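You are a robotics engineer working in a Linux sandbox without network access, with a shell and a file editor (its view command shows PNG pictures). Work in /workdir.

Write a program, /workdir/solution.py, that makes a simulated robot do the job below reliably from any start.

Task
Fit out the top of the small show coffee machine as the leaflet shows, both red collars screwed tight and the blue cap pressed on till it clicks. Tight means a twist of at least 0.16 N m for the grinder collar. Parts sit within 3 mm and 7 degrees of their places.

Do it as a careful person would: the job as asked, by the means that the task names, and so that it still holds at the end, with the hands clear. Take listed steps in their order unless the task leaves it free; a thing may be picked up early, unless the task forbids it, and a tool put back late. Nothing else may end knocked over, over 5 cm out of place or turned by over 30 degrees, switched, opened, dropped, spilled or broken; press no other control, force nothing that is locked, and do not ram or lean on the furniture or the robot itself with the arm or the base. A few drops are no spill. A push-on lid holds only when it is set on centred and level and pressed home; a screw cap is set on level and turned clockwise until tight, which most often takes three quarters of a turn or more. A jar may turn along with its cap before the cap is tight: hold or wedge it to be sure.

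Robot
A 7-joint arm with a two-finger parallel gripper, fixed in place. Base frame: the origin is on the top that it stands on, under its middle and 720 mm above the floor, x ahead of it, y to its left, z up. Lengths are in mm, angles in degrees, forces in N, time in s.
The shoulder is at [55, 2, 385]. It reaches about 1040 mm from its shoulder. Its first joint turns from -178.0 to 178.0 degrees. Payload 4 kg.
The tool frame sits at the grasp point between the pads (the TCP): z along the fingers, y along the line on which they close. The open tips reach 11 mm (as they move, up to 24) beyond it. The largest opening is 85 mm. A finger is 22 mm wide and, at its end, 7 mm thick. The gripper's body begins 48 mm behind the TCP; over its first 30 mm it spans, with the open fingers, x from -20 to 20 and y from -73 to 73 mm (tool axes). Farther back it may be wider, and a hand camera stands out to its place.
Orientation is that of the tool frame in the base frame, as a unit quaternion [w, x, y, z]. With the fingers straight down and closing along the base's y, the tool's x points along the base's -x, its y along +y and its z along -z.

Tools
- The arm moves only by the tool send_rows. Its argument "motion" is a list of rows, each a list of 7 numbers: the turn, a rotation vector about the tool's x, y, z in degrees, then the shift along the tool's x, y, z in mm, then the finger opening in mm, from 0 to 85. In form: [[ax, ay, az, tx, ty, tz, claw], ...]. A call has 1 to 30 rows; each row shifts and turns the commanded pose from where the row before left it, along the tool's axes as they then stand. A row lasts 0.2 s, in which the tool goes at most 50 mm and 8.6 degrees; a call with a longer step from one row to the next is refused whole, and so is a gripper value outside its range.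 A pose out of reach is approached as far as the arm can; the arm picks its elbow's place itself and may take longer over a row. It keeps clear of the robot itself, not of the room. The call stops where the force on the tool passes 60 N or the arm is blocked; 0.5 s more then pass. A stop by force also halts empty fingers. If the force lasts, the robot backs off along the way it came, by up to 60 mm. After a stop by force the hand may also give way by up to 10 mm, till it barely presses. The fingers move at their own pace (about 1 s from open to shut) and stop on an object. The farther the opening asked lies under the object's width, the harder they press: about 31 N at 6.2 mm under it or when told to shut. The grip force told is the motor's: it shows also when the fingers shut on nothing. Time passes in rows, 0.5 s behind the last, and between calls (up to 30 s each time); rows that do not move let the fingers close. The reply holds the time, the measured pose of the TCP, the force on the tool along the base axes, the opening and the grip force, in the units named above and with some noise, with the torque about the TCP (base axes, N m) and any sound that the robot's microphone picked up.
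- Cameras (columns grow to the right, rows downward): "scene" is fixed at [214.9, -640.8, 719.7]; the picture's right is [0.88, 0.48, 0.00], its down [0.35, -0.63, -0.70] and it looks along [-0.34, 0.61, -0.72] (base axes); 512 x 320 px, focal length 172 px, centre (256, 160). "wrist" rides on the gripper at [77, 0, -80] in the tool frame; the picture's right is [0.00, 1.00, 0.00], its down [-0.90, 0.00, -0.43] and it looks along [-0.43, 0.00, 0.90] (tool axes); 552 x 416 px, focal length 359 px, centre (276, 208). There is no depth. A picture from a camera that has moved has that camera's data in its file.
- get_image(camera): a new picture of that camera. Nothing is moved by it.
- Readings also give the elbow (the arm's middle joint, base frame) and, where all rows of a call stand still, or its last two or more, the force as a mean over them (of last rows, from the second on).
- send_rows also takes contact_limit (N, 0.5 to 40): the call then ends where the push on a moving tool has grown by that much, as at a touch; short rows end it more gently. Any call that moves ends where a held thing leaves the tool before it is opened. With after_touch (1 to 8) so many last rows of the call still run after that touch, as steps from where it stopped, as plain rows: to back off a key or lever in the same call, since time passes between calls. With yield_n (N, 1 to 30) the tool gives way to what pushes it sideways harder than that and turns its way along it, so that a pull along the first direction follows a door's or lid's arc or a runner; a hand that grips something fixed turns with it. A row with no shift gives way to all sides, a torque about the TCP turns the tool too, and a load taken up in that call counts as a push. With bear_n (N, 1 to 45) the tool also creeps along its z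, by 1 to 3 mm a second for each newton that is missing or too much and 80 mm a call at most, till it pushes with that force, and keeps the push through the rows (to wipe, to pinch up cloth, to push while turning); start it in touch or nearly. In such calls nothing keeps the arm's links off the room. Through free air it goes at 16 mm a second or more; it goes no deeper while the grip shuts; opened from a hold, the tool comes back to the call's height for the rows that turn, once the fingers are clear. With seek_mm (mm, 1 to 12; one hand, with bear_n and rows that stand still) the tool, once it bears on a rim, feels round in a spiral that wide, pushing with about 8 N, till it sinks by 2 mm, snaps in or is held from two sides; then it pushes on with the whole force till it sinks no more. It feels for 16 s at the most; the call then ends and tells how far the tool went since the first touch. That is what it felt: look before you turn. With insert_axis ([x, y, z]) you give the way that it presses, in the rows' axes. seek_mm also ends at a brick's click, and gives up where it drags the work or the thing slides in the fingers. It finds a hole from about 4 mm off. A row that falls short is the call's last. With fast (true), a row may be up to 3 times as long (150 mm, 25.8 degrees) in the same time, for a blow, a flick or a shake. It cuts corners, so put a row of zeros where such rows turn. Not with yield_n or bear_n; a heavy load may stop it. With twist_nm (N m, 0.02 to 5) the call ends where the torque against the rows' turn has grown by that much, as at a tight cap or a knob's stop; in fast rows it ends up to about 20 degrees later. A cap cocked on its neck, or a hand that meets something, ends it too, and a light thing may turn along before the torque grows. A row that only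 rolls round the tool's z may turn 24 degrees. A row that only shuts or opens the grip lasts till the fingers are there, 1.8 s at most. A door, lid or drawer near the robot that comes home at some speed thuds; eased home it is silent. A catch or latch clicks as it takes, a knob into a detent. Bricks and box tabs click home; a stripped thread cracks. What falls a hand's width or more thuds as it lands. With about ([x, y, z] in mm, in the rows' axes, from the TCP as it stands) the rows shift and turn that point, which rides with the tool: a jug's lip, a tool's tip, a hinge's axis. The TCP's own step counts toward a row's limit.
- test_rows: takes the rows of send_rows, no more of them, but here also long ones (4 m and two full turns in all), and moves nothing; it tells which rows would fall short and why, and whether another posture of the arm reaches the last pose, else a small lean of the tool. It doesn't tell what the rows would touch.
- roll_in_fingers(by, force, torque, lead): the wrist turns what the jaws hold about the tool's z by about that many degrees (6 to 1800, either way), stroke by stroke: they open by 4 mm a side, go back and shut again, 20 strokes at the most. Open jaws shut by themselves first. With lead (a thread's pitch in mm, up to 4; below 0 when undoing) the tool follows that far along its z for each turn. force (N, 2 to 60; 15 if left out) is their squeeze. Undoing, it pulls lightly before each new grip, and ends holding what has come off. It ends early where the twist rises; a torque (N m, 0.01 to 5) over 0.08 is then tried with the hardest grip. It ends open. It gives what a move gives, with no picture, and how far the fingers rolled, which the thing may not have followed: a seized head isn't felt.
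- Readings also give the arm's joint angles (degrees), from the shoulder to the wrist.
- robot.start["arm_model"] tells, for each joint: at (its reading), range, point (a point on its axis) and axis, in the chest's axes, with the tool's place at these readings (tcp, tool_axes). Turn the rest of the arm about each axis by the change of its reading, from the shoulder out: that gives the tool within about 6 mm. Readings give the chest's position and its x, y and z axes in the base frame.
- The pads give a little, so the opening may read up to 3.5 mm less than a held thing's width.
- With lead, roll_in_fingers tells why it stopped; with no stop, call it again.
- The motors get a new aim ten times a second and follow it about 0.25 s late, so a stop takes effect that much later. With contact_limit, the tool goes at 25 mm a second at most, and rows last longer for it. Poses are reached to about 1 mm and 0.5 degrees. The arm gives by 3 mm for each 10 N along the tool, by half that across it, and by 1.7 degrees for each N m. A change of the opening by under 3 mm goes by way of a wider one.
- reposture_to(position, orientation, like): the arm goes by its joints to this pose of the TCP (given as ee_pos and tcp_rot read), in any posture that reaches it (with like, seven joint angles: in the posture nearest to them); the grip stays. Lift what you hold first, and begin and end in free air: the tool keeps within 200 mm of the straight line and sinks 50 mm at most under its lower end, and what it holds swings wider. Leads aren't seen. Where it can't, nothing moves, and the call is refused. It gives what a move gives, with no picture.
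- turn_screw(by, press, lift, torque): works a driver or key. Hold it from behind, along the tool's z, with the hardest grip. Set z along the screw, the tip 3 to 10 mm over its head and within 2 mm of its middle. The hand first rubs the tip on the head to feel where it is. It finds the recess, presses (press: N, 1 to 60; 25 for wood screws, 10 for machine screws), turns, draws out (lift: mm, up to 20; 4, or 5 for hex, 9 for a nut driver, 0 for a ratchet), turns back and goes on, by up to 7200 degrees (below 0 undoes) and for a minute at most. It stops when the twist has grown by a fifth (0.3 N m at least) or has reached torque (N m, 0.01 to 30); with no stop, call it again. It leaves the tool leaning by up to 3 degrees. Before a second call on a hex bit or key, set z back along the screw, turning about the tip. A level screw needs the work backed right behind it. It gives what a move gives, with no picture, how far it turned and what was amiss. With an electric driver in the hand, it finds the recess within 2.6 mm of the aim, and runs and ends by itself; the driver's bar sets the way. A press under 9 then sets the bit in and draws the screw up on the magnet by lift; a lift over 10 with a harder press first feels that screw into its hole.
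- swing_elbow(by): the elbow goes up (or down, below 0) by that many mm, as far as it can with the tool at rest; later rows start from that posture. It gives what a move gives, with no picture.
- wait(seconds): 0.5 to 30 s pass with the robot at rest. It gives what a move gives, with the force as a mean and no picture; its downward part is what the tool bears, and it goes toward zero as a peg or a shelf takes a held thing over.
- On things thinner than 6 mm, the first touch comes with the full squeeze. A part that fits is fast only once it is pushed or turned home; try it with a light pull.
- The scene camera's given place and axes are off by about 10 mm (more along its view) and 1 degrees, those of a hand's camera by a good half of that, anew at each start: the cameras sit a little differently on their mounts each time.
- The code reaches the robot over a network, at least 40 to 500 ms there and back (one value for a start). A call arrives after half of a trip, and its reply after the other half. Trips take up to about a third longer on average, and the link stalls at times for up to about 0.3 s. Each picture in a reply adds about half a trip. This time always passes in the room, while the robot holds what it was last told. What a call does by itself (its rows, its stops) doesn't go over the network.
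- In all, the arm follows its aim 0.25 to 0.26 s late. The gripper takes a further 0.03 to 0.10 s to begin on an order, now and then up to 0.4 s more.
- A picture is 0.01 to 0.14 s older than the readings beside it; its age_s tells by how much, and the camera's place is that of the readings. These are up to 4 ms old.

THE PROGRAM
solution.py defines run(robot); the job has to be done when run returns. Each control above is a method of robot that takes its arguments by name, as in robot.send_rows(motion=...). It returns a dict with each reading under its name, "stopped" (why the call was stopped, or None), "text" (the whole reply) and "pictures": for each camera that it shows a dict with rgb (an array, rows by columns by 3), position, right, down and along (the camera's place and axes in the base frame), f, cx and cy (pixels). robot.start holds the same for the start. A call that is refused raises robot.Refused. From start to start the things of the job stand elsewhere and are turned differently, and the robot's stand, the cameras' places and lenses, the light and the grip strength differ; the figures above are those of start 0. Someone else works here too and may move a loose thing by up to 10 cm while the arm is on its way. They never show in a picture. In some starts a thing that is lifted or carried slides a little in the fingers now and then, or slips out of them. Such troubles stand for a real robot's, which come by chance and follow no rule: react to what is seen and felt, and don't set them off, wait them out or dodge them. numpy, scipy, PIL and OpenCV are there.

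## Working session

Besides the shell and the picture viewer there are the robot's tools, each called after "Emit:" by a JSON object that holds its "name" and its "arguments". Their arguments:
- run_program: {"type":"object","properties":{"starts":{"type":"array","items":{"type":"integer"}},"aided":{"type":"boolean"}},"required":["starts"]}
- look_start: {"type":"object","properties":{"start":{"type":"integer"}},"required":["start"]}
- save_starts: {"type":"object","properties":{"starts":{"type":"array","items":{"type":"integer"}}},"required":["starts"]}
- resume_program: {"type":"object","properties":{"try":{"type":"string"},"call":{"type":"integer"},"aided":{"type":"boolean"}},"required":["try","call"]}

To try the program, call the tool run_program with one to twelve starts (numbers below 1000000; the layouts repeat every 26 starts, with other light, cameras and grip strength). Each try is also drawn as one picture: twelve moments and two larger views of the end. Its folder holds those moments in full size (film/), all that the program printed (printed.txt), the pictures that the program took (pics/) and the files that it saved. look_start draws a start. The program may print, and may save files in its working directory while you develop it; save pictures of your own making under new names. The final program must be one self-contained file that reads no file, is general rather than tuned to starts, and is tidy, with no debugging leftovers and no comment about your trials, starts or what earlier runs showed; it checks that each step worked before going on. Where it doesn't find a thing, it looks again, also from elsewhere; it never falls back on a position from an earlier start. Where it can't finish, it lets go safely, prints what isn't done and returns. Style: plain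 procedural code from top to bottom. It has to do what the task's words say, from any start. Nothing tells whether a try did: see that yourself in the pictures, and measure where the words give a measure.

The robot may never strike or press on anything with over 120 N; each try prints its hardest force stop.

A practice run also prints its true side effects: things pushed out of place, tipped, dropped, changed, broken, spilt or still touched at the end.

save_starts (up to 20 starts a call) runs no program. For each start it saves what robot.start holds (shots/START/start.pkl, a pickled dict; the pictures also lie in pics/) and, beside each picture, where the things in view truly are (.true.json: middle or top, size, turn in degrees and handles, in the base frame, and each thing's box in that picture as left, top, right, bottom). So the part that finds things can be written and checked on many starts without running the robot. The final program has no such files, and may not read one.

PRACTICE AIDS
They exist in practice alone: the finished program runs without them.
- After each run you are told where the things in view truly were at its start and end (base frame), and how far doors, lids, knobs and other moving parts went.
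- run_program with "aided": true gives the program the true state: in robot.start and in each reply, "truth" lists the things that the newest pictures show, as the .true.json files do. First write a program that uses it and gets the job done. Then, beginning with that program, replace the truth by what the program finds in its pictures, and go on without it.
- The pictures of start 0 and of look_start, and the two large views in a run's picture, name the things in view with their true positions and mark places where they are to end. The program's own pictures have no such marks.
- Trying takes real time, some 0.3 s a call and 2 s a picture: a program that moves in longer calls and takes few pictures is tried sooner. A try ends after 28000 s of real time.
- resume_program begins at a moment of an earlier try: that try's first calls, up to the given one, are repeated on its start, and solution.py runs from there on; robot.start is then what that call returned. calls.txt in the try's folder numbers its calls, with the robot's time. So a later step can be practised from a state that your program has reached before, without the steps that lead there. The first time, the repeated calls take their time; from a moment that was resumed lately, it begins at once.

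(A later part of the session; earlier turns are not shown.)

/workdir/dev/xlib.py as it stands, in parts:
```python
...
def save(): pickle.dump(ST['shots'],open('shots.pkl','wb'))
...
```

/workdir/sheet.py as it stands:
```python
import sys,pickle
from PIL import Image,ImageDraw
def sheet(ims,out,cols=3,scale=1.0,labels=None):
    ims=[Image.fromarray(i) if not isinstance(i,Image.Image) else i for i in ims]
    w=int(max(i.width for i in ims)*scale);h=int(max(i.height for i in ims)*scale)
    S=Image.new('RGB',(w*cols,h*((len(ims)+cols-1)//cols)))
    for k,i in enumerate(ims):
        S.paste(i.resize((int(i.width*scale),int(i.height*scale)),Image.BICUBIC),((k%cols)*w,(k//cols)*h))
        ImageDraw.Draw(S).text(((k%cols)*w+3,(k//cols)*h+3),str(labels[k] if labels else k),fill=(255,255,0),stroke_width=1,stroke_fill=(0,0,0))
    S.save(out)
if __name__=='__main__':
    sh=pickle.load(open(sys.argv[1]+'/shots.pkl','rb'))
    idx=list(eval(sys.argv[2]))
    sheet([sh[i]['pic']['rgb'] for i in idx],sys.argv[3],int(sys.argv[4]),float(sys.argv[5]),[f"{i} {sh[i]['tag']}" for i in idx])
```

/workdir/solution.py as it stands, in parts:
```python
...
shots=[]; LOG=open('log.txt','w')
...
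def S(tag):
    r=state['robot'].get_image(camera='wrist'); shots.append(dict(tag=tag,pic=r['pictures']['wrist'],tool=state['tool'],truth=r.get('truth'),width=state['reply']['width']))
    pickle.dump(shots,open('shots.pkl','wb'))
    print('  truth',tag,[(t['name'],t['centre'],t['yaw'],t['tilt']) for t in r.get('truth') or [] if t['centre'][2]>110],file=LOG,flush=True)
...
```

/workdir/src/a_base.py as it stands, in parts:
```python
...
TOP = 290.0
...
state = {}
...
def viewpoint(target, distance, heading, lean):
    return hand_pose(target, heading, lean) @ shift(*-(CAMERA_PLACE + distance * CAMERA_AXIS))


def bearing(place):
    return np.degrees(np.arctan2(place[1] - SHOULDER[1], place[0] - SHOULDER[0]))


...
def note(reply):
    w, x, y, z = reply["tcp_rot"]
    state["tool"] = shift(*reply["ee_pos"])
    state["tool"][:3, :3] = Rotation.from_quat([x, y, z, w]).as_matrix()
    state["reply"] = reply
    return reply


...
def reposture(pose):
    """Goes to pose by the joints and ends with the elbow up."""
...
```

```bash
cd /workdir && cat runs/011_start0/log.txt | sed "s/('ring burr[^)]*),\? \?//g; s/('leaflet[^)]*),\? \?//g; s/('tablet[^)]*),\? \?//g; 14,\$s/('grinder[^)]*),\? \?//g; s/the force on the tool changed by as much as was ask//" | grep -v '^  truth.*\[\]' | grep -v 'truth pre\|truth grip\|^up\|^lift' | cut -c1-600; python3 sheet.py runs/011_start0 "[i for i in range(3,42)]" pics/a.png 6 0.55
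```

```text
over 382.9 [236.9, 122.7, 378.6] F [-0.8, 0.4, 0.0] T [-0.01, -0.02, 0.0] w 75.3 0.1  
  truth over [('grinder collar', [237.0, -22.0, 312.0], 81.0, 0), ('grinder collar', [237.0, 122.0, 313.0], -79.0, 0)]
roll 401.7 [237.0, 122.2, 328.0] F [0.4, 0.3, 0.4] T [0.02, -0.02, 0.02] w 71.4 0.0 the twist at the wrist rose to the torque asked for mean force: [0.03, 0.13, -0.11] | fingers rolled: 99.0 | strokes: 3 | stopped: the twist at the wrist rose to the torque asked for
{'stopped': 'the twist at the wrist rose to the torque asked for', 'time_s': 401.7, 'ee_pos': [237.0, 122.2, 328.0], 'tcp_rot': [0.005, 0.998, 0.057, 0.001], 'ft_force': [0.4, 0.3, 0.4], 'mean force': [0.03, 0.13, -0.11], 'wrist_torque': [0.02, -0.02, 0.02], 'width': 71.4, 'grip_force': 0.0, 'joint angles': [24.3, -6.9, -9.5, 128.4, -0.7, 58.6, -26.8], 'elbow': [16.8, -25.0, 800.8], 'chest position': [0.1, -0.3, 384.9], 'chest axes': [[1.0, 0.0, 0.0], [0.0, 1.0, 0.0], [0.0, 0.0, 1.0]], 'fingers rolled': 99.0, 'strokes': 3, 'pictures': {}}
  truth roll [('grinder collar', [237.0, -22.0, 312.0], 81.0, 0), ('grinder collar', [237.0, 122.0, 312.0], 173.0, 0)]
grip 403.7 [237.0, 122.2, 328.2] F [-0.2, -0.6, -0.2] T [0.02, -0.03, 0.01] w 57.9 30.3  mean force: [0.15, 0.1, 0.08]
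step 405.1 [237.0, 122.2, 328.2] F [0.1, 0.2, -0.1] T [0.02, 0.02, 0.29] w 57.9 30.0  mean force: [0.25, -0.44, 0.32]
step 406.5 [237.0, 122.2, 328.2] F [1.1, -0.2, -0.1] T [0.04, 0.03, 0.28] w 57.9 30.4  mean force: [0.24, -0.38, 0.27]
step 408.0 [237.0, 122.2, 328.2] F [0.3, -0.1, -0.1] T [-0.03, 0.03, 0.27] w 57.9 30.0  mean force: [0.13, -0.52, 0.0]
step 409.4 [237.0, 122.2, 328.1] F [0.7, -1.6, -0.2] T [0.04, 0.04, 0.38] w 57.9 30.1  mean force: [0.04, -0.97, 0.13]
grip 410.6 [237.0, 122.3, 328.1] F [-0.6, -0.2, 0.5] T [0.0, 0.03, -0.05] w 75.7 0.1  mean force: [0.13, -0.16, -0.07]
  truth after [('grinder collar', [237.0, -22.0, 312.0], 81.0, 0), ('grinder collar', [237.0, 122.0, 312.0], 170.0, 0)]
down 423.6 [479.6, -292.9, 14.5] F [0.4, -0.3, 0.3] T [0.01, 0.0, 0.01] w 85.3 0.1  
grip 425.1 [479.5, -292.9, 15.1] F [-0.4, 1.2, 0.6] T [-0.13, -0.07, -0.02] w 80.0 30.2  mean force: [-0.2, 0.19, 0.58]
over 437.2 [411.1, 50.5, 318.5] F [0.0, 0.1, -1.9] T [0.02, -0.01, 0.01] w 80.0 30.5  
  truth over [('cup warming pan', [411.0, 50.0, 313.0], 90.0, 0), ]
lower 439.4 [411.6, 51.5, 311.1] F [0.9, 0.0, 0.8] T [0.13, -0.08, -0.04] w 80.0 30.1 stopped in row 7: e 
grip 440.4 [410.6, 51.1, 311.1] F [0.2, 0.1, 0.4] T [-0.02, 0.01, -0.01] w 85.0 0.1  mean force: [-0.13, 0.02, 0.24]
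  truth after [('cup warming pan', [411.0, 51.0, 303.0], 90.0, 4), ]
down 457.8 [480.1, 397.4, 67.5] F [0.4, 0.7, 1.0] T [-0.03, 0.0, -0.02] w 39.6 0.0  
grip 459.2 [480.2, 397.4, 67.5] F [0.0, -0.2, 0.6] T [0.09, 0.03, 0.0] w 12.0 30.7  mean force: [0.07, -0.07, 0.09]
over 468.6 [361.5, 50.0, 376.1] F [-0.5, 0.7, -0.6] T [-0.02, 0.0, 0.01] w 12.0 30.8  
  truth over [('cup warming pan', [411.0, 51.0, 303.0], 90.0, 4), ('cup rail', [361.0, 50.0, 338.0], 90.0, 0), ]
lower 471.9 [361.3, 50.3, 357.5] F [-0.3, -0.3, 0.5] T [0.11, 0.02, 0.02] w 12.0 30.8 stopped in row 12:  
bear 474.1 [361.3, 50.3, 357.5] F [-1.1, -0.6, 7.6] T [0.03, 0.04, -0.04] w 12.0 30.9  mean force: [-1.52, -0.1, 6.47]
grip 475.7 [361.2, 50.3, 357.5] F [0.0, 0.2, 0.1] T [0.03, -0.03, 0.02] w 39.5 0.1  mean force: [-0.18, -0.05, 0.15]
  truth after [('cup warming pan', [411.0, 51.0, 303.0], 90.0, 4), ('cup rail', [361.0, 50.0, 319.0], 90.0, 0), ]
down 488.8 [252.1, -252.4, 87.6] F [0.2, 0.6, 0.1] T [0.01, 0.04, 0.0] w 29.7 0.1  
grip 490.2 [251.6, -252.3, 88.8] F [-0.5, 0.4, -0.6] T [0.05, -0.01, 0.02] w 2.0 25.5  mean force: [0.11, 0.27, 0.4]
wait 496.1 [252.2, -252.9, 478.8] F [-1.0, -0.9, -1.1] T [-0.05, -0.01, -0.03] w 2.0 25.6  mean force: [-0.14, 0.17, -1.02]
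over 500.5 [237.8, -78.0, 424.5] F [0.1, 0.3, -1.4] T [-0.08, 0.02, 0.0] w 2.0 24.8  
  truth over [('cup warming pan', [411.0, 51.0, 303.0], 90.0, 4), ('empty bean hopper', [238.0, -23.0, 378.0], 77.0, 0), ]
lower 504.1 [237.7, -78.5, 402.9] F [-1.0, 0.5, 0.5] T [0.02, 0.03, 0.04] w 2.0 24.8 stopped in row 14:  
bear 506.3 [237.8, -79.0, 402.5] F [-1.7, -0.9, 4.9] T [0.16, 0.02, 0.05] w 2.0 25.1  mean force: [-0.97, -0.34, 3.7]
  truth in [('cup warming pan', [411.0, 51.0, 303.0], 90.0, 4), ('empty bean hopper', [237.0, -23.0, 357.0], 77.0, 1), ]
grip 508.2 [237.7, -78.9, 402.6] F [0.3, 0.2, 0.8] T [0.0, 0.01, 0.0] w 24.9 0.1  mean force: [0.05, 0.3, 0.32]
  truth after [('cup warming pan', [411.0, 51.0, 303.0], 90.0, 4), ('empty bean hopper', [237.0, -23.0, 357.0], 77.0, 0), ]
down 523.1 [180.9, 467.4, 86.7] F [-0.5, 0.4, -0.9] T [0.01, 0.02, -0.03] w 30.2 0.0  
grip 524.6 [181.0, 467.4, 86.9] F [-0.1, 0.2, 0.4] T [0.02, 0.0, 0.01] w 3.0 26.5  mean force: [0.09, -0.07, -0.11]
wait 530.6 [179.4, 463.9, 479.3] F [0.7, -0.2, -1.8] T [0.04, -0.02, -0.02] w 3.0 26.6  mean force: [0.02, 0.0, -0.79]
over 535.0 [236.9, 179.4, 423.9] F [0.2, -0.4, -0.7] T [0.04, 0.02, 0.03] w 3.0 26.3  
  truth over [('cup warming pan', [411.0, 51.0, 303.0], 90.0, 4), ('empty bean hopper', [237.0, -23.0, 357.0], 77.0, 0), ('empty bean hopper', [235.0, 124.0, 380.0], 157.0, 1), ]
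lower 539.0 [237.8, 178.2, 400.3] F [0.4, -0.1, -0.4] T [0.0, 0.0, 0.01] w 3.0 26.1 stopped in row 16:  
bear 541.2 [237.8, 178.7, 400.1] F [0.7, 0.4, 4.2] T [-0.12, 0.02, 0.05] w 3.0 26.7  mean force: [0.34, 0.58, 3.68]
  truth in [('cup warming pan', [411.0, 51.0, 303.0], 90.0, 4), ('empty bean hopper', [237.0, -23.0, 357.0], 77.0, 0), ('empty bean hopper', [236.0, 123.0, 357.0], 157.0, 1), ]
grip 543.0 [237.7, 178.6, 400.1] F [0.5, 0.5, 0.5] T [0.01, -0.02, -0.02] w 24.9 0.1  mean force: [0.1, 0.01, 0.13]
  truth after [('cup warming pan', [411.0, 51.0, 303.0], 90.0, 4), ('empty bean hopper', [237.0, -23.0, 357.0], 77.0, 0), ('empty bean hopper', [236.0, 122.0, 357.0], 157.0, 0), ]
down 557.3 [248.9, -318.8, 61.8] F [-0.5, -0.3, -0.3] T [0.0, 0.02, 0.0] w 40.2 0.0  
grip 558.7 [248.9, -318.9, 61.8] F [-0.3, -0.6, 0.2] T [-0.02, 0.0, 0.04] w 13.9 30.7  mean force: [0.03, 0.03, 0.08]
over 568.5 [237.1, -21.5, 412.7] F [-0.3, -0.3, -0.1] T [0.06, 0.02, -0.06] w 13.9 31.3  
  truth over [('cup warming pan', [411.0, 51.0, 303.0], 90.0, 4), ('empty bean hopper', [237.0, -23.0, 357.0], 77.0, 0), ('finger guard', [238.0, -21.0, 379.0], -128.0, 0), ('empty bean hopper', [236.0, 122.0, 357.0], 157.0, 0), ]
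lower 571.6 [237.2, -21.6, 393.7] F [-0.3, 0.3, 0.0] T [0.01, 0.03, -0.02] w 13.9 31.0 stopped in row 11:  
  truth in [('cup warming pan', [411.0, 51.0, 303.0], 90.0, 4), ('empty bean hopper', [238.0, -22.0, 357.0], 77.0, 0), ('finger guard', [238.0, -22.0, 360.0], -128.0, 0), ('empty bean hopper', [236.0, 122.0, 357.0], 157.0, 0), ]
grip 573.0 [237.2, -21.5, 393.7] F [-0.2, -0.3, 1.0] T [0.04, -0.01, -0.01] w 29.8 0.2  mean force: [0.03, -0.03, -0.11]
  truth after [('cup warming pan', [411.0, 51.0, 303.0], 90.0, 4), ('cup rail', [361.0, 50.0, 319.0], 90.0, 0), ('empty bean hopper', [238.0, -22.0, 357.0], 77.0, 0), ('finger guard', [238.0, -22.0, 360.0], -128.0, 0), ('empty bean hopper', [236.0, 122.0, 357.0], 157.0, 0), ]
down 585.6 [315.0, 381.5, 63.0] F [-0.1, -0.4, 0.9] T [-0.01, -0.02, -0.01] w 40.9 0.1  
grip 587.1 [315.3, 381.0, 63.1] F [-0.1, -0.1, -0.6] T [-0.02, 0.03, 0.02] w 13.7 31.0  mean force: [0.14, 0.11, 0.05]
over 597.4 [238.1, 122.0, 412.2] F [0.0, 0.5, -0.5] T [0.01, 0.03, -0.03] w 13.7 30.1  
  truth over [('cup warming pan', [411.0, 51.0, 303.0], 90.0, 4), ('cup rail', [361.0, 50.0, 319.0], 90.0, 0), ('empty bean hopper', [238.0, -22.0, 357.0], 77.0, 0), ('finger guard', [238.0, -22.0, 360.0], -128.0, 0), ('empty bean hopper', [236.0, 122.0, 357.0], 157.0, 0), ('finger guard', [238.0, 123.0, 377.0], 119.0, 0), ]
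lower 599.5 [238.1, 122.4, 402.9] F [0.6, -0.4, 0.2] T [0.07, -0.03, -0.02] w 13.7 30.9 stopped in row 6: e 
  truth in [('cup warming pan', [411.0, 51.0, 303.0], 90.0, 4), ('empty bean hopper', [238.0, -22.0, 357.0], 77.0, 0), ('finger guard', [238.0, -22.0, 360.0], -128.0, 0), ('empty bean hopper', [236.0, 122.0, 357.0], 157.0, 0), ('finger guard', [238.0, 123.0, 368.0], 119.0, 0), ]
grip 600.8 [238.0, 122.3, 402.8] F [-0.6, -0.3, -0.7] T [-0.01, -0.01, -0.01] w 30.6 0.0  mean force: [0.03, -0.04, 0.06]
  truth after [('cup warming pan', [411.0, 51.0, 303.0], 90.0, 4), ('cup rail', [361.0, 50.0, 319.0], 90.0, 0), ('empty bean hopper', [238.0, -22.0, 357.0], 77.0, 0), ('finger guard', [238.0, -22.0, 360.0], -128.0, 0), ('empty bean hopper', [236.0, 122.0, 357.0], 157.0, 0), ('finger guard', [237.0, 122.0, 360.0], 118.0, 0), ]
down 615.2 [300.2, -492.3, 38.5] F [-0.3, 0.8, -0.3] T [0.02, -0.03, -0.03] w 50.6 0.0  
grip 616.6 [300.3, -492.5, 38.9] F [-0.2, 0.1, 0.9] T [-0.03, -0.11, 0.0] w 22.1 31.0  mean force: [0.23, -0.01, 0.42]
over 626.7 [237.3, -21.7, 443.6] F [-0.1, 0.3, -1.0] T [0.01, 0.01, 0.0] w 22.1 30.3  
  truth over [('cup warming pan', [411.0, 51.0, 303.0], 90.0, 4), ('cup rail', [361.0, 50.0, 319.0], 90.0, 0), ('empty bean hopper', [238.0, -22.0, 357.0], 77.0, 0), ('finger guard', [238.0, -22.0, 360.0], -128.0, 0), ('house lid', [237.0, -21.0, 420.0], -52.0, 0), ('empty bean hopper', [236.0, 122.0, 357.0], 157.0, 0), ('finger guard', [237.0, 122.0, 360.0], 118.0, 0), ]
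lower 629.4 [237.5, -21.8, 432.2] F [-0.4, -0.2, 0.3] T [0.0, 0.05, 0.01] w 22.1 30.8 stopped in row 9: e 
  truth in [('cup warming pan', [411.0, 51.0, 303.0], 90.0, 4), ('cup rail', [361.0, 50.0, 319.0], 90.0, 0), ('empty bean hopper', [238.0, -22.0, 357.0], 77.0, 0), ('finger guard', [238.0, -22.0, 360.0], -128.0, 0), ('house lid', [237.0, -21.0, 408.0], -52.0, 0), ('empty bean hopper', [236.0, 122.0, 357.0], 157.0, 0), ('finger guard', [237.0, 122.0, 360.0], 118.0, 0), ]
grip 630.8 [237.5, -21.8, 432.2] F [0.9, 0.2, 0.4] T [-0.02, 0.02, -0.04] w 44.6 0.1  mean force: [0.1, -0.28, -0.16]
  truth after [('cup warming pan', [411.0, 51.0, 303.0], 90.0, 4), ('cup rail', [361.0, 50.0, 319.0], 90.0, 0), ('empty bean hopper', [238.0, -22.0, 357.0], 77.0, 0), ('finger guard', [238.0, -22.0, 360.0], -128.0, 0), ('house lid', [237.0, -21.0, 408.0], -52.0, 0), ('empty bean hopper', [236.0, 122.0, 357.0], 157.0, 0), ('finger guard', [237.0, 122.0, 360.0], 118.0, 0), ]
down 646.4 [305.7, 641.2, 113.8] F [-0.6, -0.4, 0.4] T [0.03, 0.04, -0.01] w 49.7 0.1 stopped in row 5: the arm was blocked (upper arm on something outside) the upper arm leant on something, up to 67 N | hardest press of base, trunk or arm so far: 67 N | stops so far: 3
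grip 647.8 [305.1, 641.9, 114.2] F [-0.1, 0.0, -0.4] T [0.03, 0.0, -0.03] w 0.0 24.9  mean force: [0.11, 0.0, 0.04] | the upper arm leant on something, up to 6 N | hardest press of base, trunk or arm so far: 67 N | stops so far: 3
over 657.6 [237.2, 123.0, 443.3] F [-0.6, 0.1, -0.1] T [0.0, 0.0, -0.02] w 0.0 25.3  hardest press of base, trunk or arm so far: 74 N | stops so far: 4
  truth over [('cup warming pan', [411.0, 51.0, 303.0], 90.0, 4), ('cup rail', [361.0, 50.0, 319.0], 90.0, 0), ('empty bean hopper', [238.0, -22.0, 357.0], 77.0, 0), ('finger guard', [238.0, -22.0, 360.0], -128.0, 0), ('house lid', [237.0, -21.0, 408.0], -52.0, 0), ('empty bean hopper', [237.0, 122.0, 357.0], 153.0, 0), ('finger guard', [238.0, 122.0, 360.0], 115.0, 0), ]
lower 662.1 [236.8, 122.1, 411.8] F [-0.2, 0.2, 0.4] T [-0.02, 0.02, 0.02] w 0.0 24.9 stopped in row 18:  hardest press of base, trunk or arm so far: 74 N | stops so far: 4
  truth in [('cup warming pan', [411.0, 51.0, 303.0], 90.0, 4), ('cup rail', [361.0, 50.0, 319.0], 90.0, 0), ('empty bean hopper', [238.0, -22.0, 357.0], 77.0, 0), ('finger guard', [238.0, -22.0, 360.0], -128.0, 0), ('house lid', [237.0, -21.0, 408.0], -52.0, 0), ('empty bean hopper', [237.0, 122.0, 357.0], 153.0, 0), ('finger guard', [238.0, 122.0, 360.0], 115.0, 0), ]
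grip 664.2 [237.0, 122.3, 411.8] F [-0.2, 0.0, 1.8] T [-0.05, -0.02, -0.02] w 44.7 0.2  mean force: [-0.12, 0.15, 1.12] | hardest press of base, trunk or arm so far: 74 N | stops so far: 4
  truth after [('cup warming pan', [411.0, 51.0, 303.0], 90.0, 4), ('cup rail', [361.0, 50.0, 319.0], 90.0, 0), ('empty bean hopper', [238.0, -22.0, 357.0], 77.0, 0), ('finger guard', [238.0, -22.0, 360.0], -128.0, 0), ('house lid', [237.0, -21.0, 408.0], -52.0, 0), ('empty bean hopper', [237.0, 123.0, 357.0], 154.0, 0), ('finger guard', [237.0, 122.0, 360.0], 117.0, 0), ]
  truth end [('cup warming pan', [411.0, 51.0, 303.0], 90.0, 4), ('cup rail', [361.0, 50.0, 319.0], 90.0, 0), ('empty bean hopper', [238.0, -22.0, 357.0], 77.0, 0), ('finger guard', [238.0, -22.0, 360.0], -128.0, 0), ('house lid', [237.0, -21.0, 408.0], -52.0, 0), ('empty bean hopper', [237.0, 123.0, 357.0], 154.0, 0), ('finger guard', [237.0, 122.0, 360.0], 117.0, 0), ]
```

View /workdir/pics/a.png

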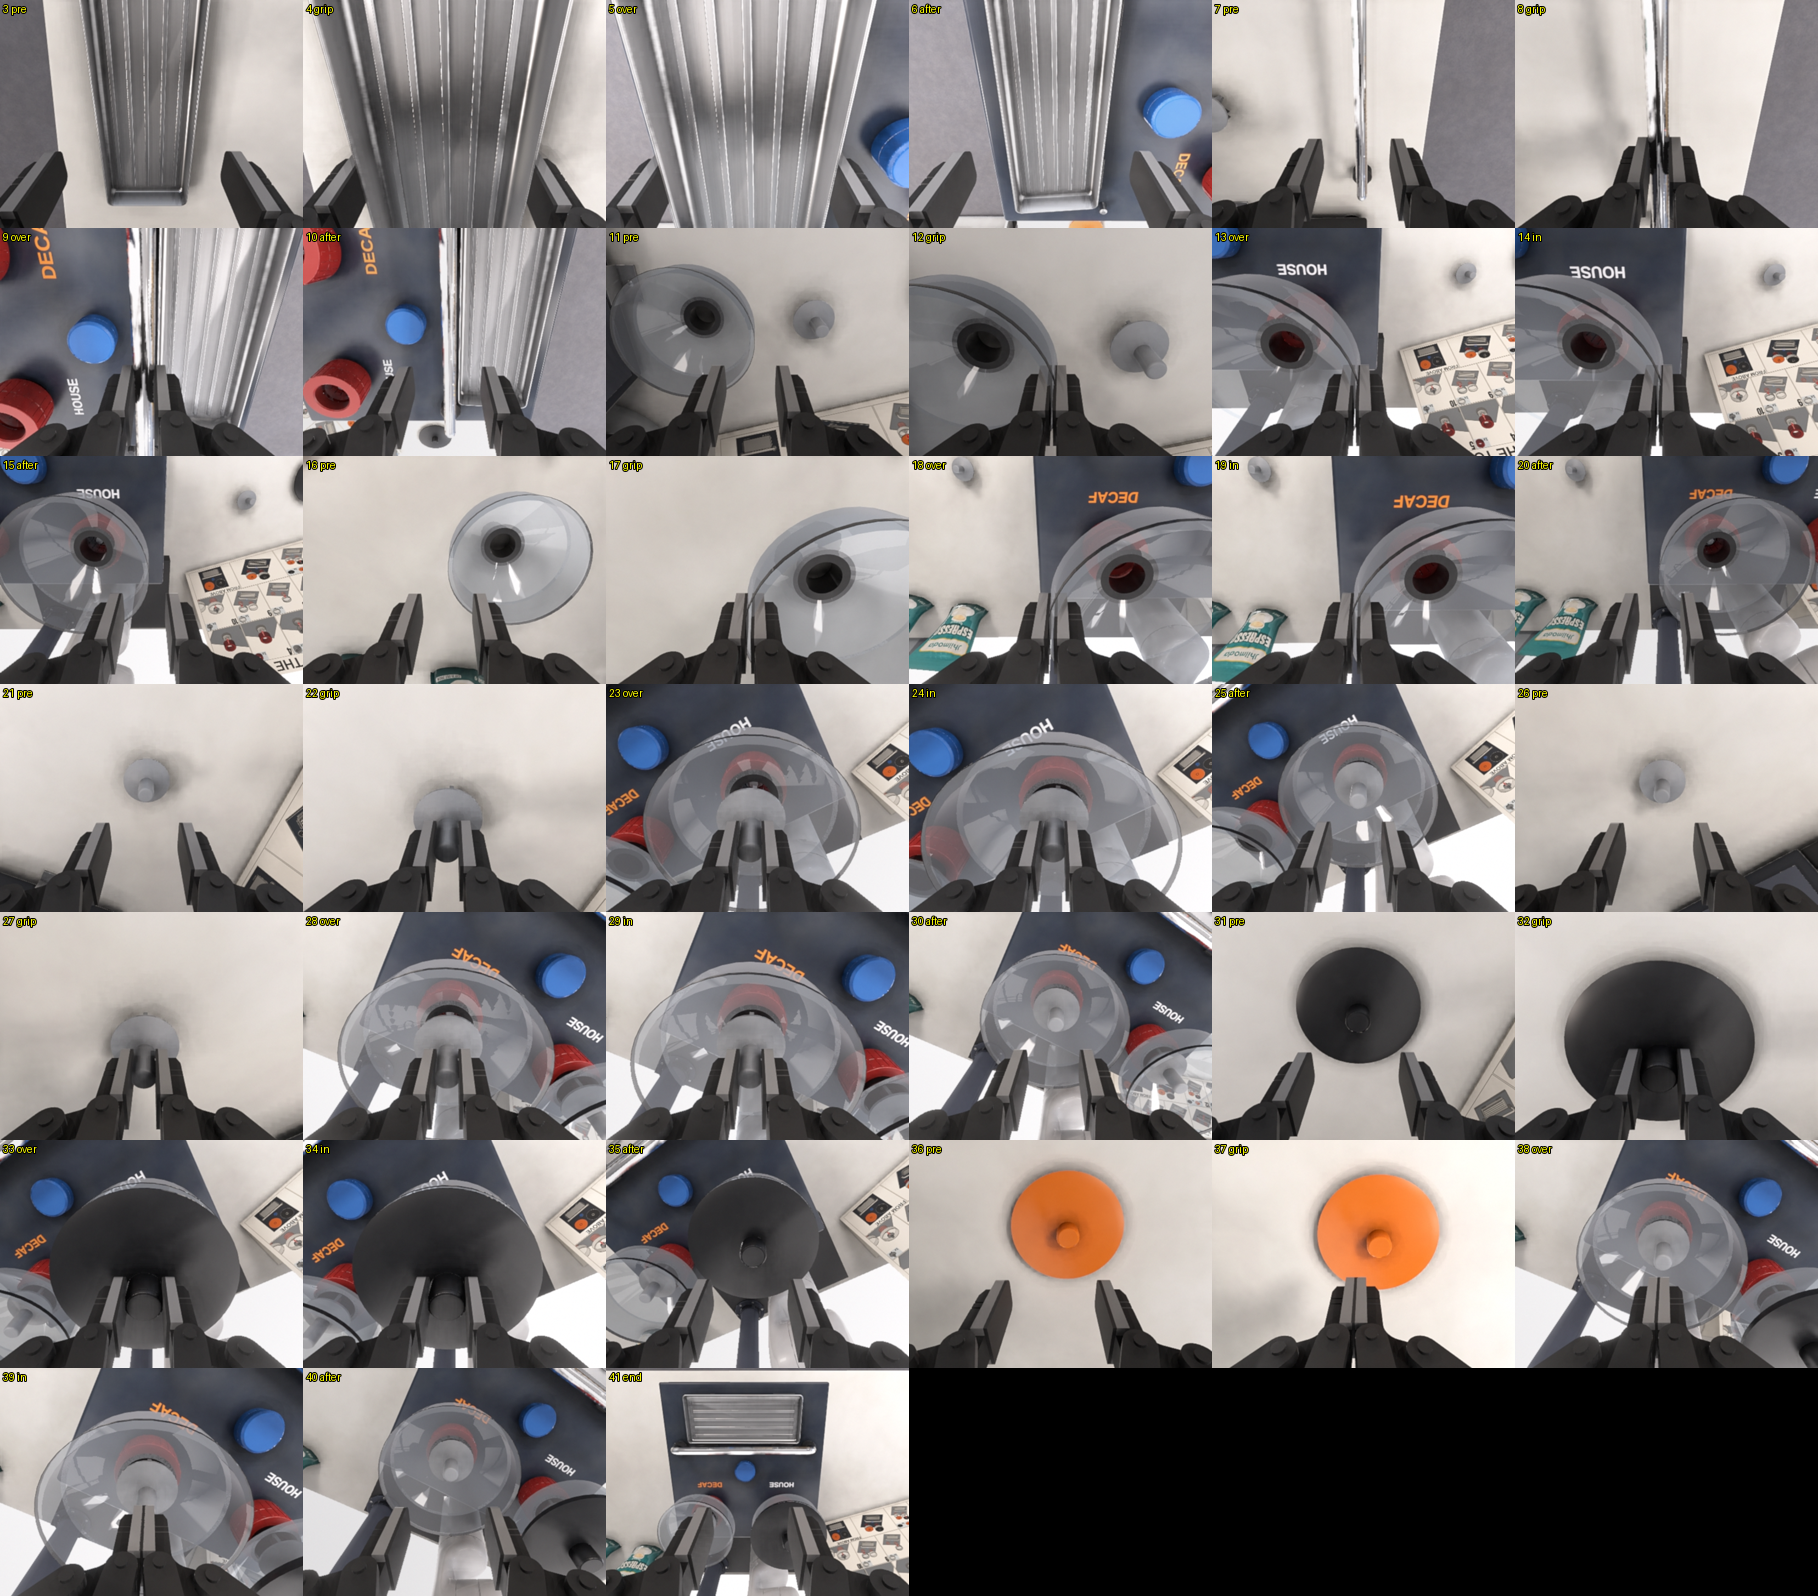

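```bash
cd /workdir && tail -24 runs/011_start0/calls.txt; cat > dev/m4.py <<'E'
def run(robot):
    print({k:v for k,v in robot.start.items() if k not in('truth','text','pictures')})
    r=robot.get_image(camera='scene'); from PIL import Image; Image.fromarray(r['pictures']['scene']['rgb'][:200,230:512]).resize((1128,800),Image.BICUBIC).save('sc.png')
E
cat src/a_base.py dev/m4.py > solution.py; python3 -c "
import pickle
s=pickle.load(open('shots/0/start.pkl','rb')); print(s['arm_model']); print(s.keys())
for k in range(0,26,3):
    s=pickle.load(open(f'shots/{k}/start.pkl','rb')); print(s['chest position'],s['chest axes'][0],s['arm_model']['joints'][0] if 'joints' in s['arm_model'] else '', s['ee_pos'],s['joint angles'])"
```

```text
288 629.5 s get_image
289 630.8 s send_rows
290 632.4 s send_rows
291 632.6 s get_image
292 636.8 s reposture_to
293 641.0 s send_rows
294 642.9 s send_rows
295 643.0 s get_image
296 646.4 s send_rows
297 647.8 s send_rows
298 647.9 s get_image
299 650.1 s send_rows
300 653.1 s send_rows
301 655.7 s reposture_to
302 656.8 s send_rows
303 657.6 s send_rows
304 657.7 s get_image
305 662.1 s send_rows
306 662.2 s get_image
307 664.2 s send_rows
308 665.8 s send_rows
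309 665.9 s get_image
310 668.0 s reposture_to
311 668.1 s get_image
{'at': [-114.08, -27.69, -71.43, 86.75, -26.72, 101.39, -140.79], 'range': [[-175.0, 175.0], [-126.0, 126.0], [-175.0, 175.0], [2.0, 145.0], [-175.0, 175.0], [-117.0, 117.0], [-175.0, 175.0]], 'point': [[60.0, 0.0, -128.3], [55.1, 2.2, 0.0], [89.2, 94.0, 186.3], [133.1, 187.3, 369.8], [295.5, 62.3, 408.2], [376.1, -3.1, 429.2], [376.3, -3.0, 261.7]], 'axis': [[0.0, 0.0, 1.0], [0.913, -0.408, 0.0], [-0.1896, -0.4242, -0.8855], [0.6332, 0.6365, -0.4404], [-0.76, 0.6191, -0.1978], [0.6316, 0.7753, 0.0003], [-0.0004, 0.0, 1.0]], 'slides': [False, False, False, False, False, False, False], 'tcp': [376.3, -3.0, 119.7], 'tool_axes': [[-1.0, -0.0007, -0.0004], [-0.0007, 1.0, 0.0], [0.0004, 0.0, -1.0]]}
dict_keys(['stopped', 'text', 'time_s', 'ee_pos', 'tcp_rot', 'ft_force', 'wrist_torque', 'width', 'grip_force', 'joint angles', 'elbow', 'chest position', 'chest axes', 'pictures', 'arm_model'])
[0.1, -0.3, 384.9] [1.0, 0.0004, 0.0]  [376.4, -2.9, 504.6] [-114.1, -27.7, -71.4, 86.8, -26.7, 101.4, -140.8]
[0.1, 0.1, 384.7] [1.0, 0.0, 0.0]  [332.3, -176.3, 534.9] [-24.0, 1.5, 9.6, 81.4, -0.2, 97.1, -146.5]
[-0.0, -0.0, 384.5] [1.0, 0.0, 0.0]  [190.9, 324.2, 533.2] [72.1, 5.0, 4.9, 77.9, -0.4, 97.1, 112.7]
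[0.0, 0.0, 384.7] [1.0, 0.0004, 0.0]  [417.0, -74.1, 568.6] [26.1, 9.4, 48.8, 68.9, -7.3, 104.7, -159.5]
[-0.1, 0.1, 384.8] [1.0, 0.0004, 0.0]  [384.0, 252.4, 504.5] [37.1, 13.3, -0.8, 73.1, 0.1, 93.6, 142.2]
[-0.1, -0.0, 385.0] [1.0, 0.0004, 0.0]  [362.1, 103.7, 527.5] [120.6, -19.3, 76.0, 85.0, 19.0, 99.3, 137.8]
[-0.2, -0.0, 384.9] [1.0, 0.0, 0.0]  [355.2, -123.8, 557.1] [-9.3, 1.2, 14.3, 77.6, -0.3, 101.2, -156.5]
[-0.0, 0.0, 384.7] [1.0, 0.0004, 0.0]  [372.4, 56.0, 504.2] [116.3, -26.9, 70.9, 89.6, 25.7, 98.8, 136.7]
[0.1, 0.1, 384.8] [1.0, 0.0004, 0.0]  [361.1, 106.6, 504.4] [116.5, -15.5, 78.2, 89.4, 15.2, 93.7, 142.3]
```

Emit:
{"name": "resume_program", "arguments": {"try": "011_start0", "call": 297, "aided": true}}

```text
start 0: the program ran to its end; ended at 648 s after 1 calls; force stops 0; side effects: top hopper decaf is still touched; picture: runs/012_start0/film.png
truly, at the start (base frame, mm): cup warming pan middle [479.0, -293.0, 10.0], turned 97.0 degrees; cup rail middle [480.0, 398.0, 29.0], turned 89.0 degrees; ring burr middle [383.0, -156.0, 12.0], turned 101.0 degrees; empty bean hopper middle [252.0, -196.0, 43.0], turned 77.0 degrees; finger guard middle [249.0, -319.0, 28.0], turned -158.0 degrees; house lid middle [300.0, -492.0, 15.0], turned -81.0 degrees; finger guard middle [316.0, 381.0, 28.0], turned 139.0 degrees; tablet chute cap middle [431.0, -456.0, 10.0], turned 115.0 degrees; grinder collar middle [344.0, -318.0, 16.0], turned 100.0 degrees
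truly, at the end (base frame, mm): cup warming pan middle [411.0, 51.0, 303.0], turned 90.0 degrees; cup rail middle [361.0, 50.0, 319.0], turned 90.0 degrees; empty bean hopper middle [238.0, -22.0, 357.0], turned 77.0 degrees; finger guard middle [238.0, -22.0, 360.0], turned -128.0 degrees; house lid middle [237.0, -21.0, 408.0], turned -52.0 degrees; empty bean hopper middle [236.0, 122.0, 357.0], turned 153.0 degrees; decaf lid middle [322.0, 636.0, 15.0], turned -93.0 degrees; tablet chute cap middle [317.0, 50.0, 300.0], turned 165.0 degrees; grinder collar middle [237.0, -22.0, 312.0], turned 81.0 degrees; coffee bag middle [-38.0, 609.0, 108.0], turned 73.0 degrees
{'stopped': None, 'time_s': 647.8, 'ee_pos': [305.2, 642.1, 114.5], 'tcp_rot': [-0.009, 0.863, 0.505, 0.013], 'ft_force': [0.7, -1.1, 0.4], 'mean force': [-0.25, 0.26, -0.05], 'wrist_torque': [0.0, 0.0, -0.02], 'width': 0.0, 'grip_force': 25.2, 'joint angles': [68.6, 67.4, -1.1, 45.7, 1.2, 65.1, -8.9], 'elbow': [209.0, 359.6, 545.3], "joints allow a turn about the tool's z of": [180.0, -200.0], 'the upper arm leant on something, up to 6 N': '', 'chest position': [0.1, -0.3, 384.9], 'chest axes': [[1.0, 0.0, 0.0001], [0.0, 1.0, 0.0], [-0.0001, 0.0, 1.0]], 'hardest press of base, trunk or arm so far': '67 N', 'stops so far': 3, 'arm_model': {'at': [-114.08, -27.69, -71.43, 86.75, -26.72, 101.39, -140.79], 'range': [[-175.0, 175.0], [-126.0, 126.0], [-175.0, 175.0], [2.0, 145.0], [-175.0, 175.0], [-117.0, 117.0], [-175.0, 175.0]], 'point': [[60.0, 0.0, -128.3], [55.1, 2.2, 0.0], [89.2, 94.0, 186.3], [133.1, 187.3, 369.8], [295.5, 62.3, 408.2], [376.1, -3.1, 429.2], [376.3, -3.0, 261.7]], 'axis': [[0.0, 0.0, 1.0], [0.913, -0.408, 0.0], [-0.1896, -0.4242, -0.8855], [0.6332, 0.6365, -0.4404], [-0.76, 0.6191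, -0.1978], [0.6316, 0.7753, 0.0003], [-0.0004, 0.0, 1.0]], 'slides': [False, False, False, False, False, False, False], 'tcp': [376.3, -3.0, 119.7], 'tool_axes': [[-1.0, -0.0007, -0.0004], [-0.0007, 1.0, 0.0], [0.0004, 0.0, -1.0]]}}
```

View /workdir/runs/012_start0/sc.png

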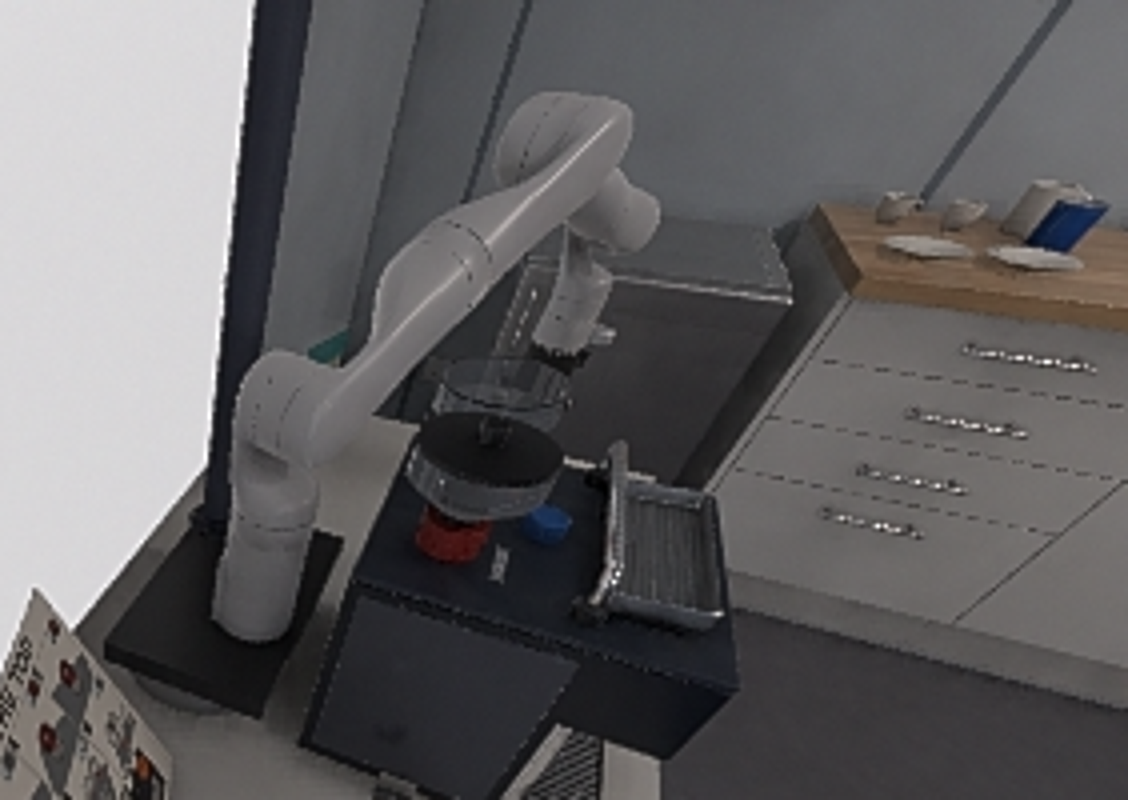

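```bash
cd /workdir && python3 -c "
import json
for s in (0,26,52,78,1,27,53):
    t=json.load(open(f'shots/{s}/pics/000_scene.true.json'))['things']
    print(s,[(x['centre'][:2],x['yaw']) for x in t[:4]])
"
cat > dev/x5.py <<'E'
import pickle
def run(robot):
    state.update(robot=robot,claw=85); note(robot.start); shots=[]
    def s(tag,pose):
        ok=reposture(pose)
        if not ok: print('refused',len(shots)); return
        r=robot.get_image(camera='wrist'); shots.append(dict(tag=tag,pic=r['pictures']['wrist'],tool=state['tool'],truth=r.get('truth'),width=state['reply']['width'])); return shots[-1]['pic']
    p=s('first',viewpoint((300,30,TOP),400,0,10))
    rgb=p['rgb'].astype('f4'); o=rgb[...,0]-rgb[...,2]; o=cv2.morphologyEx(o,cv2.MORPH_TOPHAT,np.ones((9,9)))*(cv2.morphologyEx(rgb[...,0],cv2.MORPH_OPEN,np.ones((9,9)))<110)*(cv2.blur(rgb[...,0],(61,61))<120)
    v,u=np.unravel_index(cv2.blur(o,(41,9)).argmax(),o.shape)
    d=p['along']+p['right']*(u-p['cx'])/p['f']+p['down']*(v-p['cy'])/p['f']; c=p['position']+d*(TOP-p['position'][2])/d[2]-[0,71,0]
    if not(200<c[0]<380 and abs(c[1])<250): c=np.array([290,30,TOP]); print('no labels')
    for off,dist,head,lean in (((0,0),270,-110,0),((0,0),220,-70,15),((-50,0),200,0,-10),((0,0),190,0,8),((0,0),220,70,5),((0,0),270,110,0)):
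        s('cal',viewpoint(c+[*off,0],dist,head,lean))
    ym=c[1]
    for x,y,lean in ((130,ym+270,15),(170,600,20),(400,600,25),(380,ym+270,20),(560,ym+110,25),(560,ym-110,25),(380,ym-270,20),(440,-480,25),(220,-500,20),(190,min(-230,ym-250),0)):
        s('survey',viewpoint((x,y,0),520,bearing((x,y)),lean))
    pickle.dump(shots,open('shots.pkl','wb'))
E
cat src/a_base.py dev/x5.py > solution.py
```

```text
0 [([479.0, -293.0], 97.0), ([480.0, 398.0], 89.0), ([383.0, -156.0], 101.0), ([252.0, -196.0], 77.0)]
26 [([479.0, -293.0], 97.0), ([383.0, -156.0], 101.0), ([252.0, -196.0], 77.0), ([249.0, -319.0], -158.0)]
52 [([479.0, -293.0], 97.0), ([480.0, 398.0], 89.0), ([383.0, -156.0], 101.0), ([252.0, -196.0], 77.0)]
78 [([479.0, -293.0], 97.0), ([480.0, 398.0], 89.0), ([383.0, -156.0], 101.0), ([252.0, -196.0], 77.0)]
1 [([487.0, -330.0], 96.0), ([502.0, 224.0], 87.0), ([387.0, -293.0], 67.0), ([253.0, -324.0], -171.0)]
27 [([487.0, -330.0], 96.0), ([502.0, 224.0], 87.0), ([387.0, -293.0], 67.0), ([253.0, -324.0], -171.0)]
53 [([487.0, -330.0], 96.0), ([502.0, 224.0], 87.0), ([387.0, -293.0], 67.0), ([253.0, -324.0], -171.0)]
```

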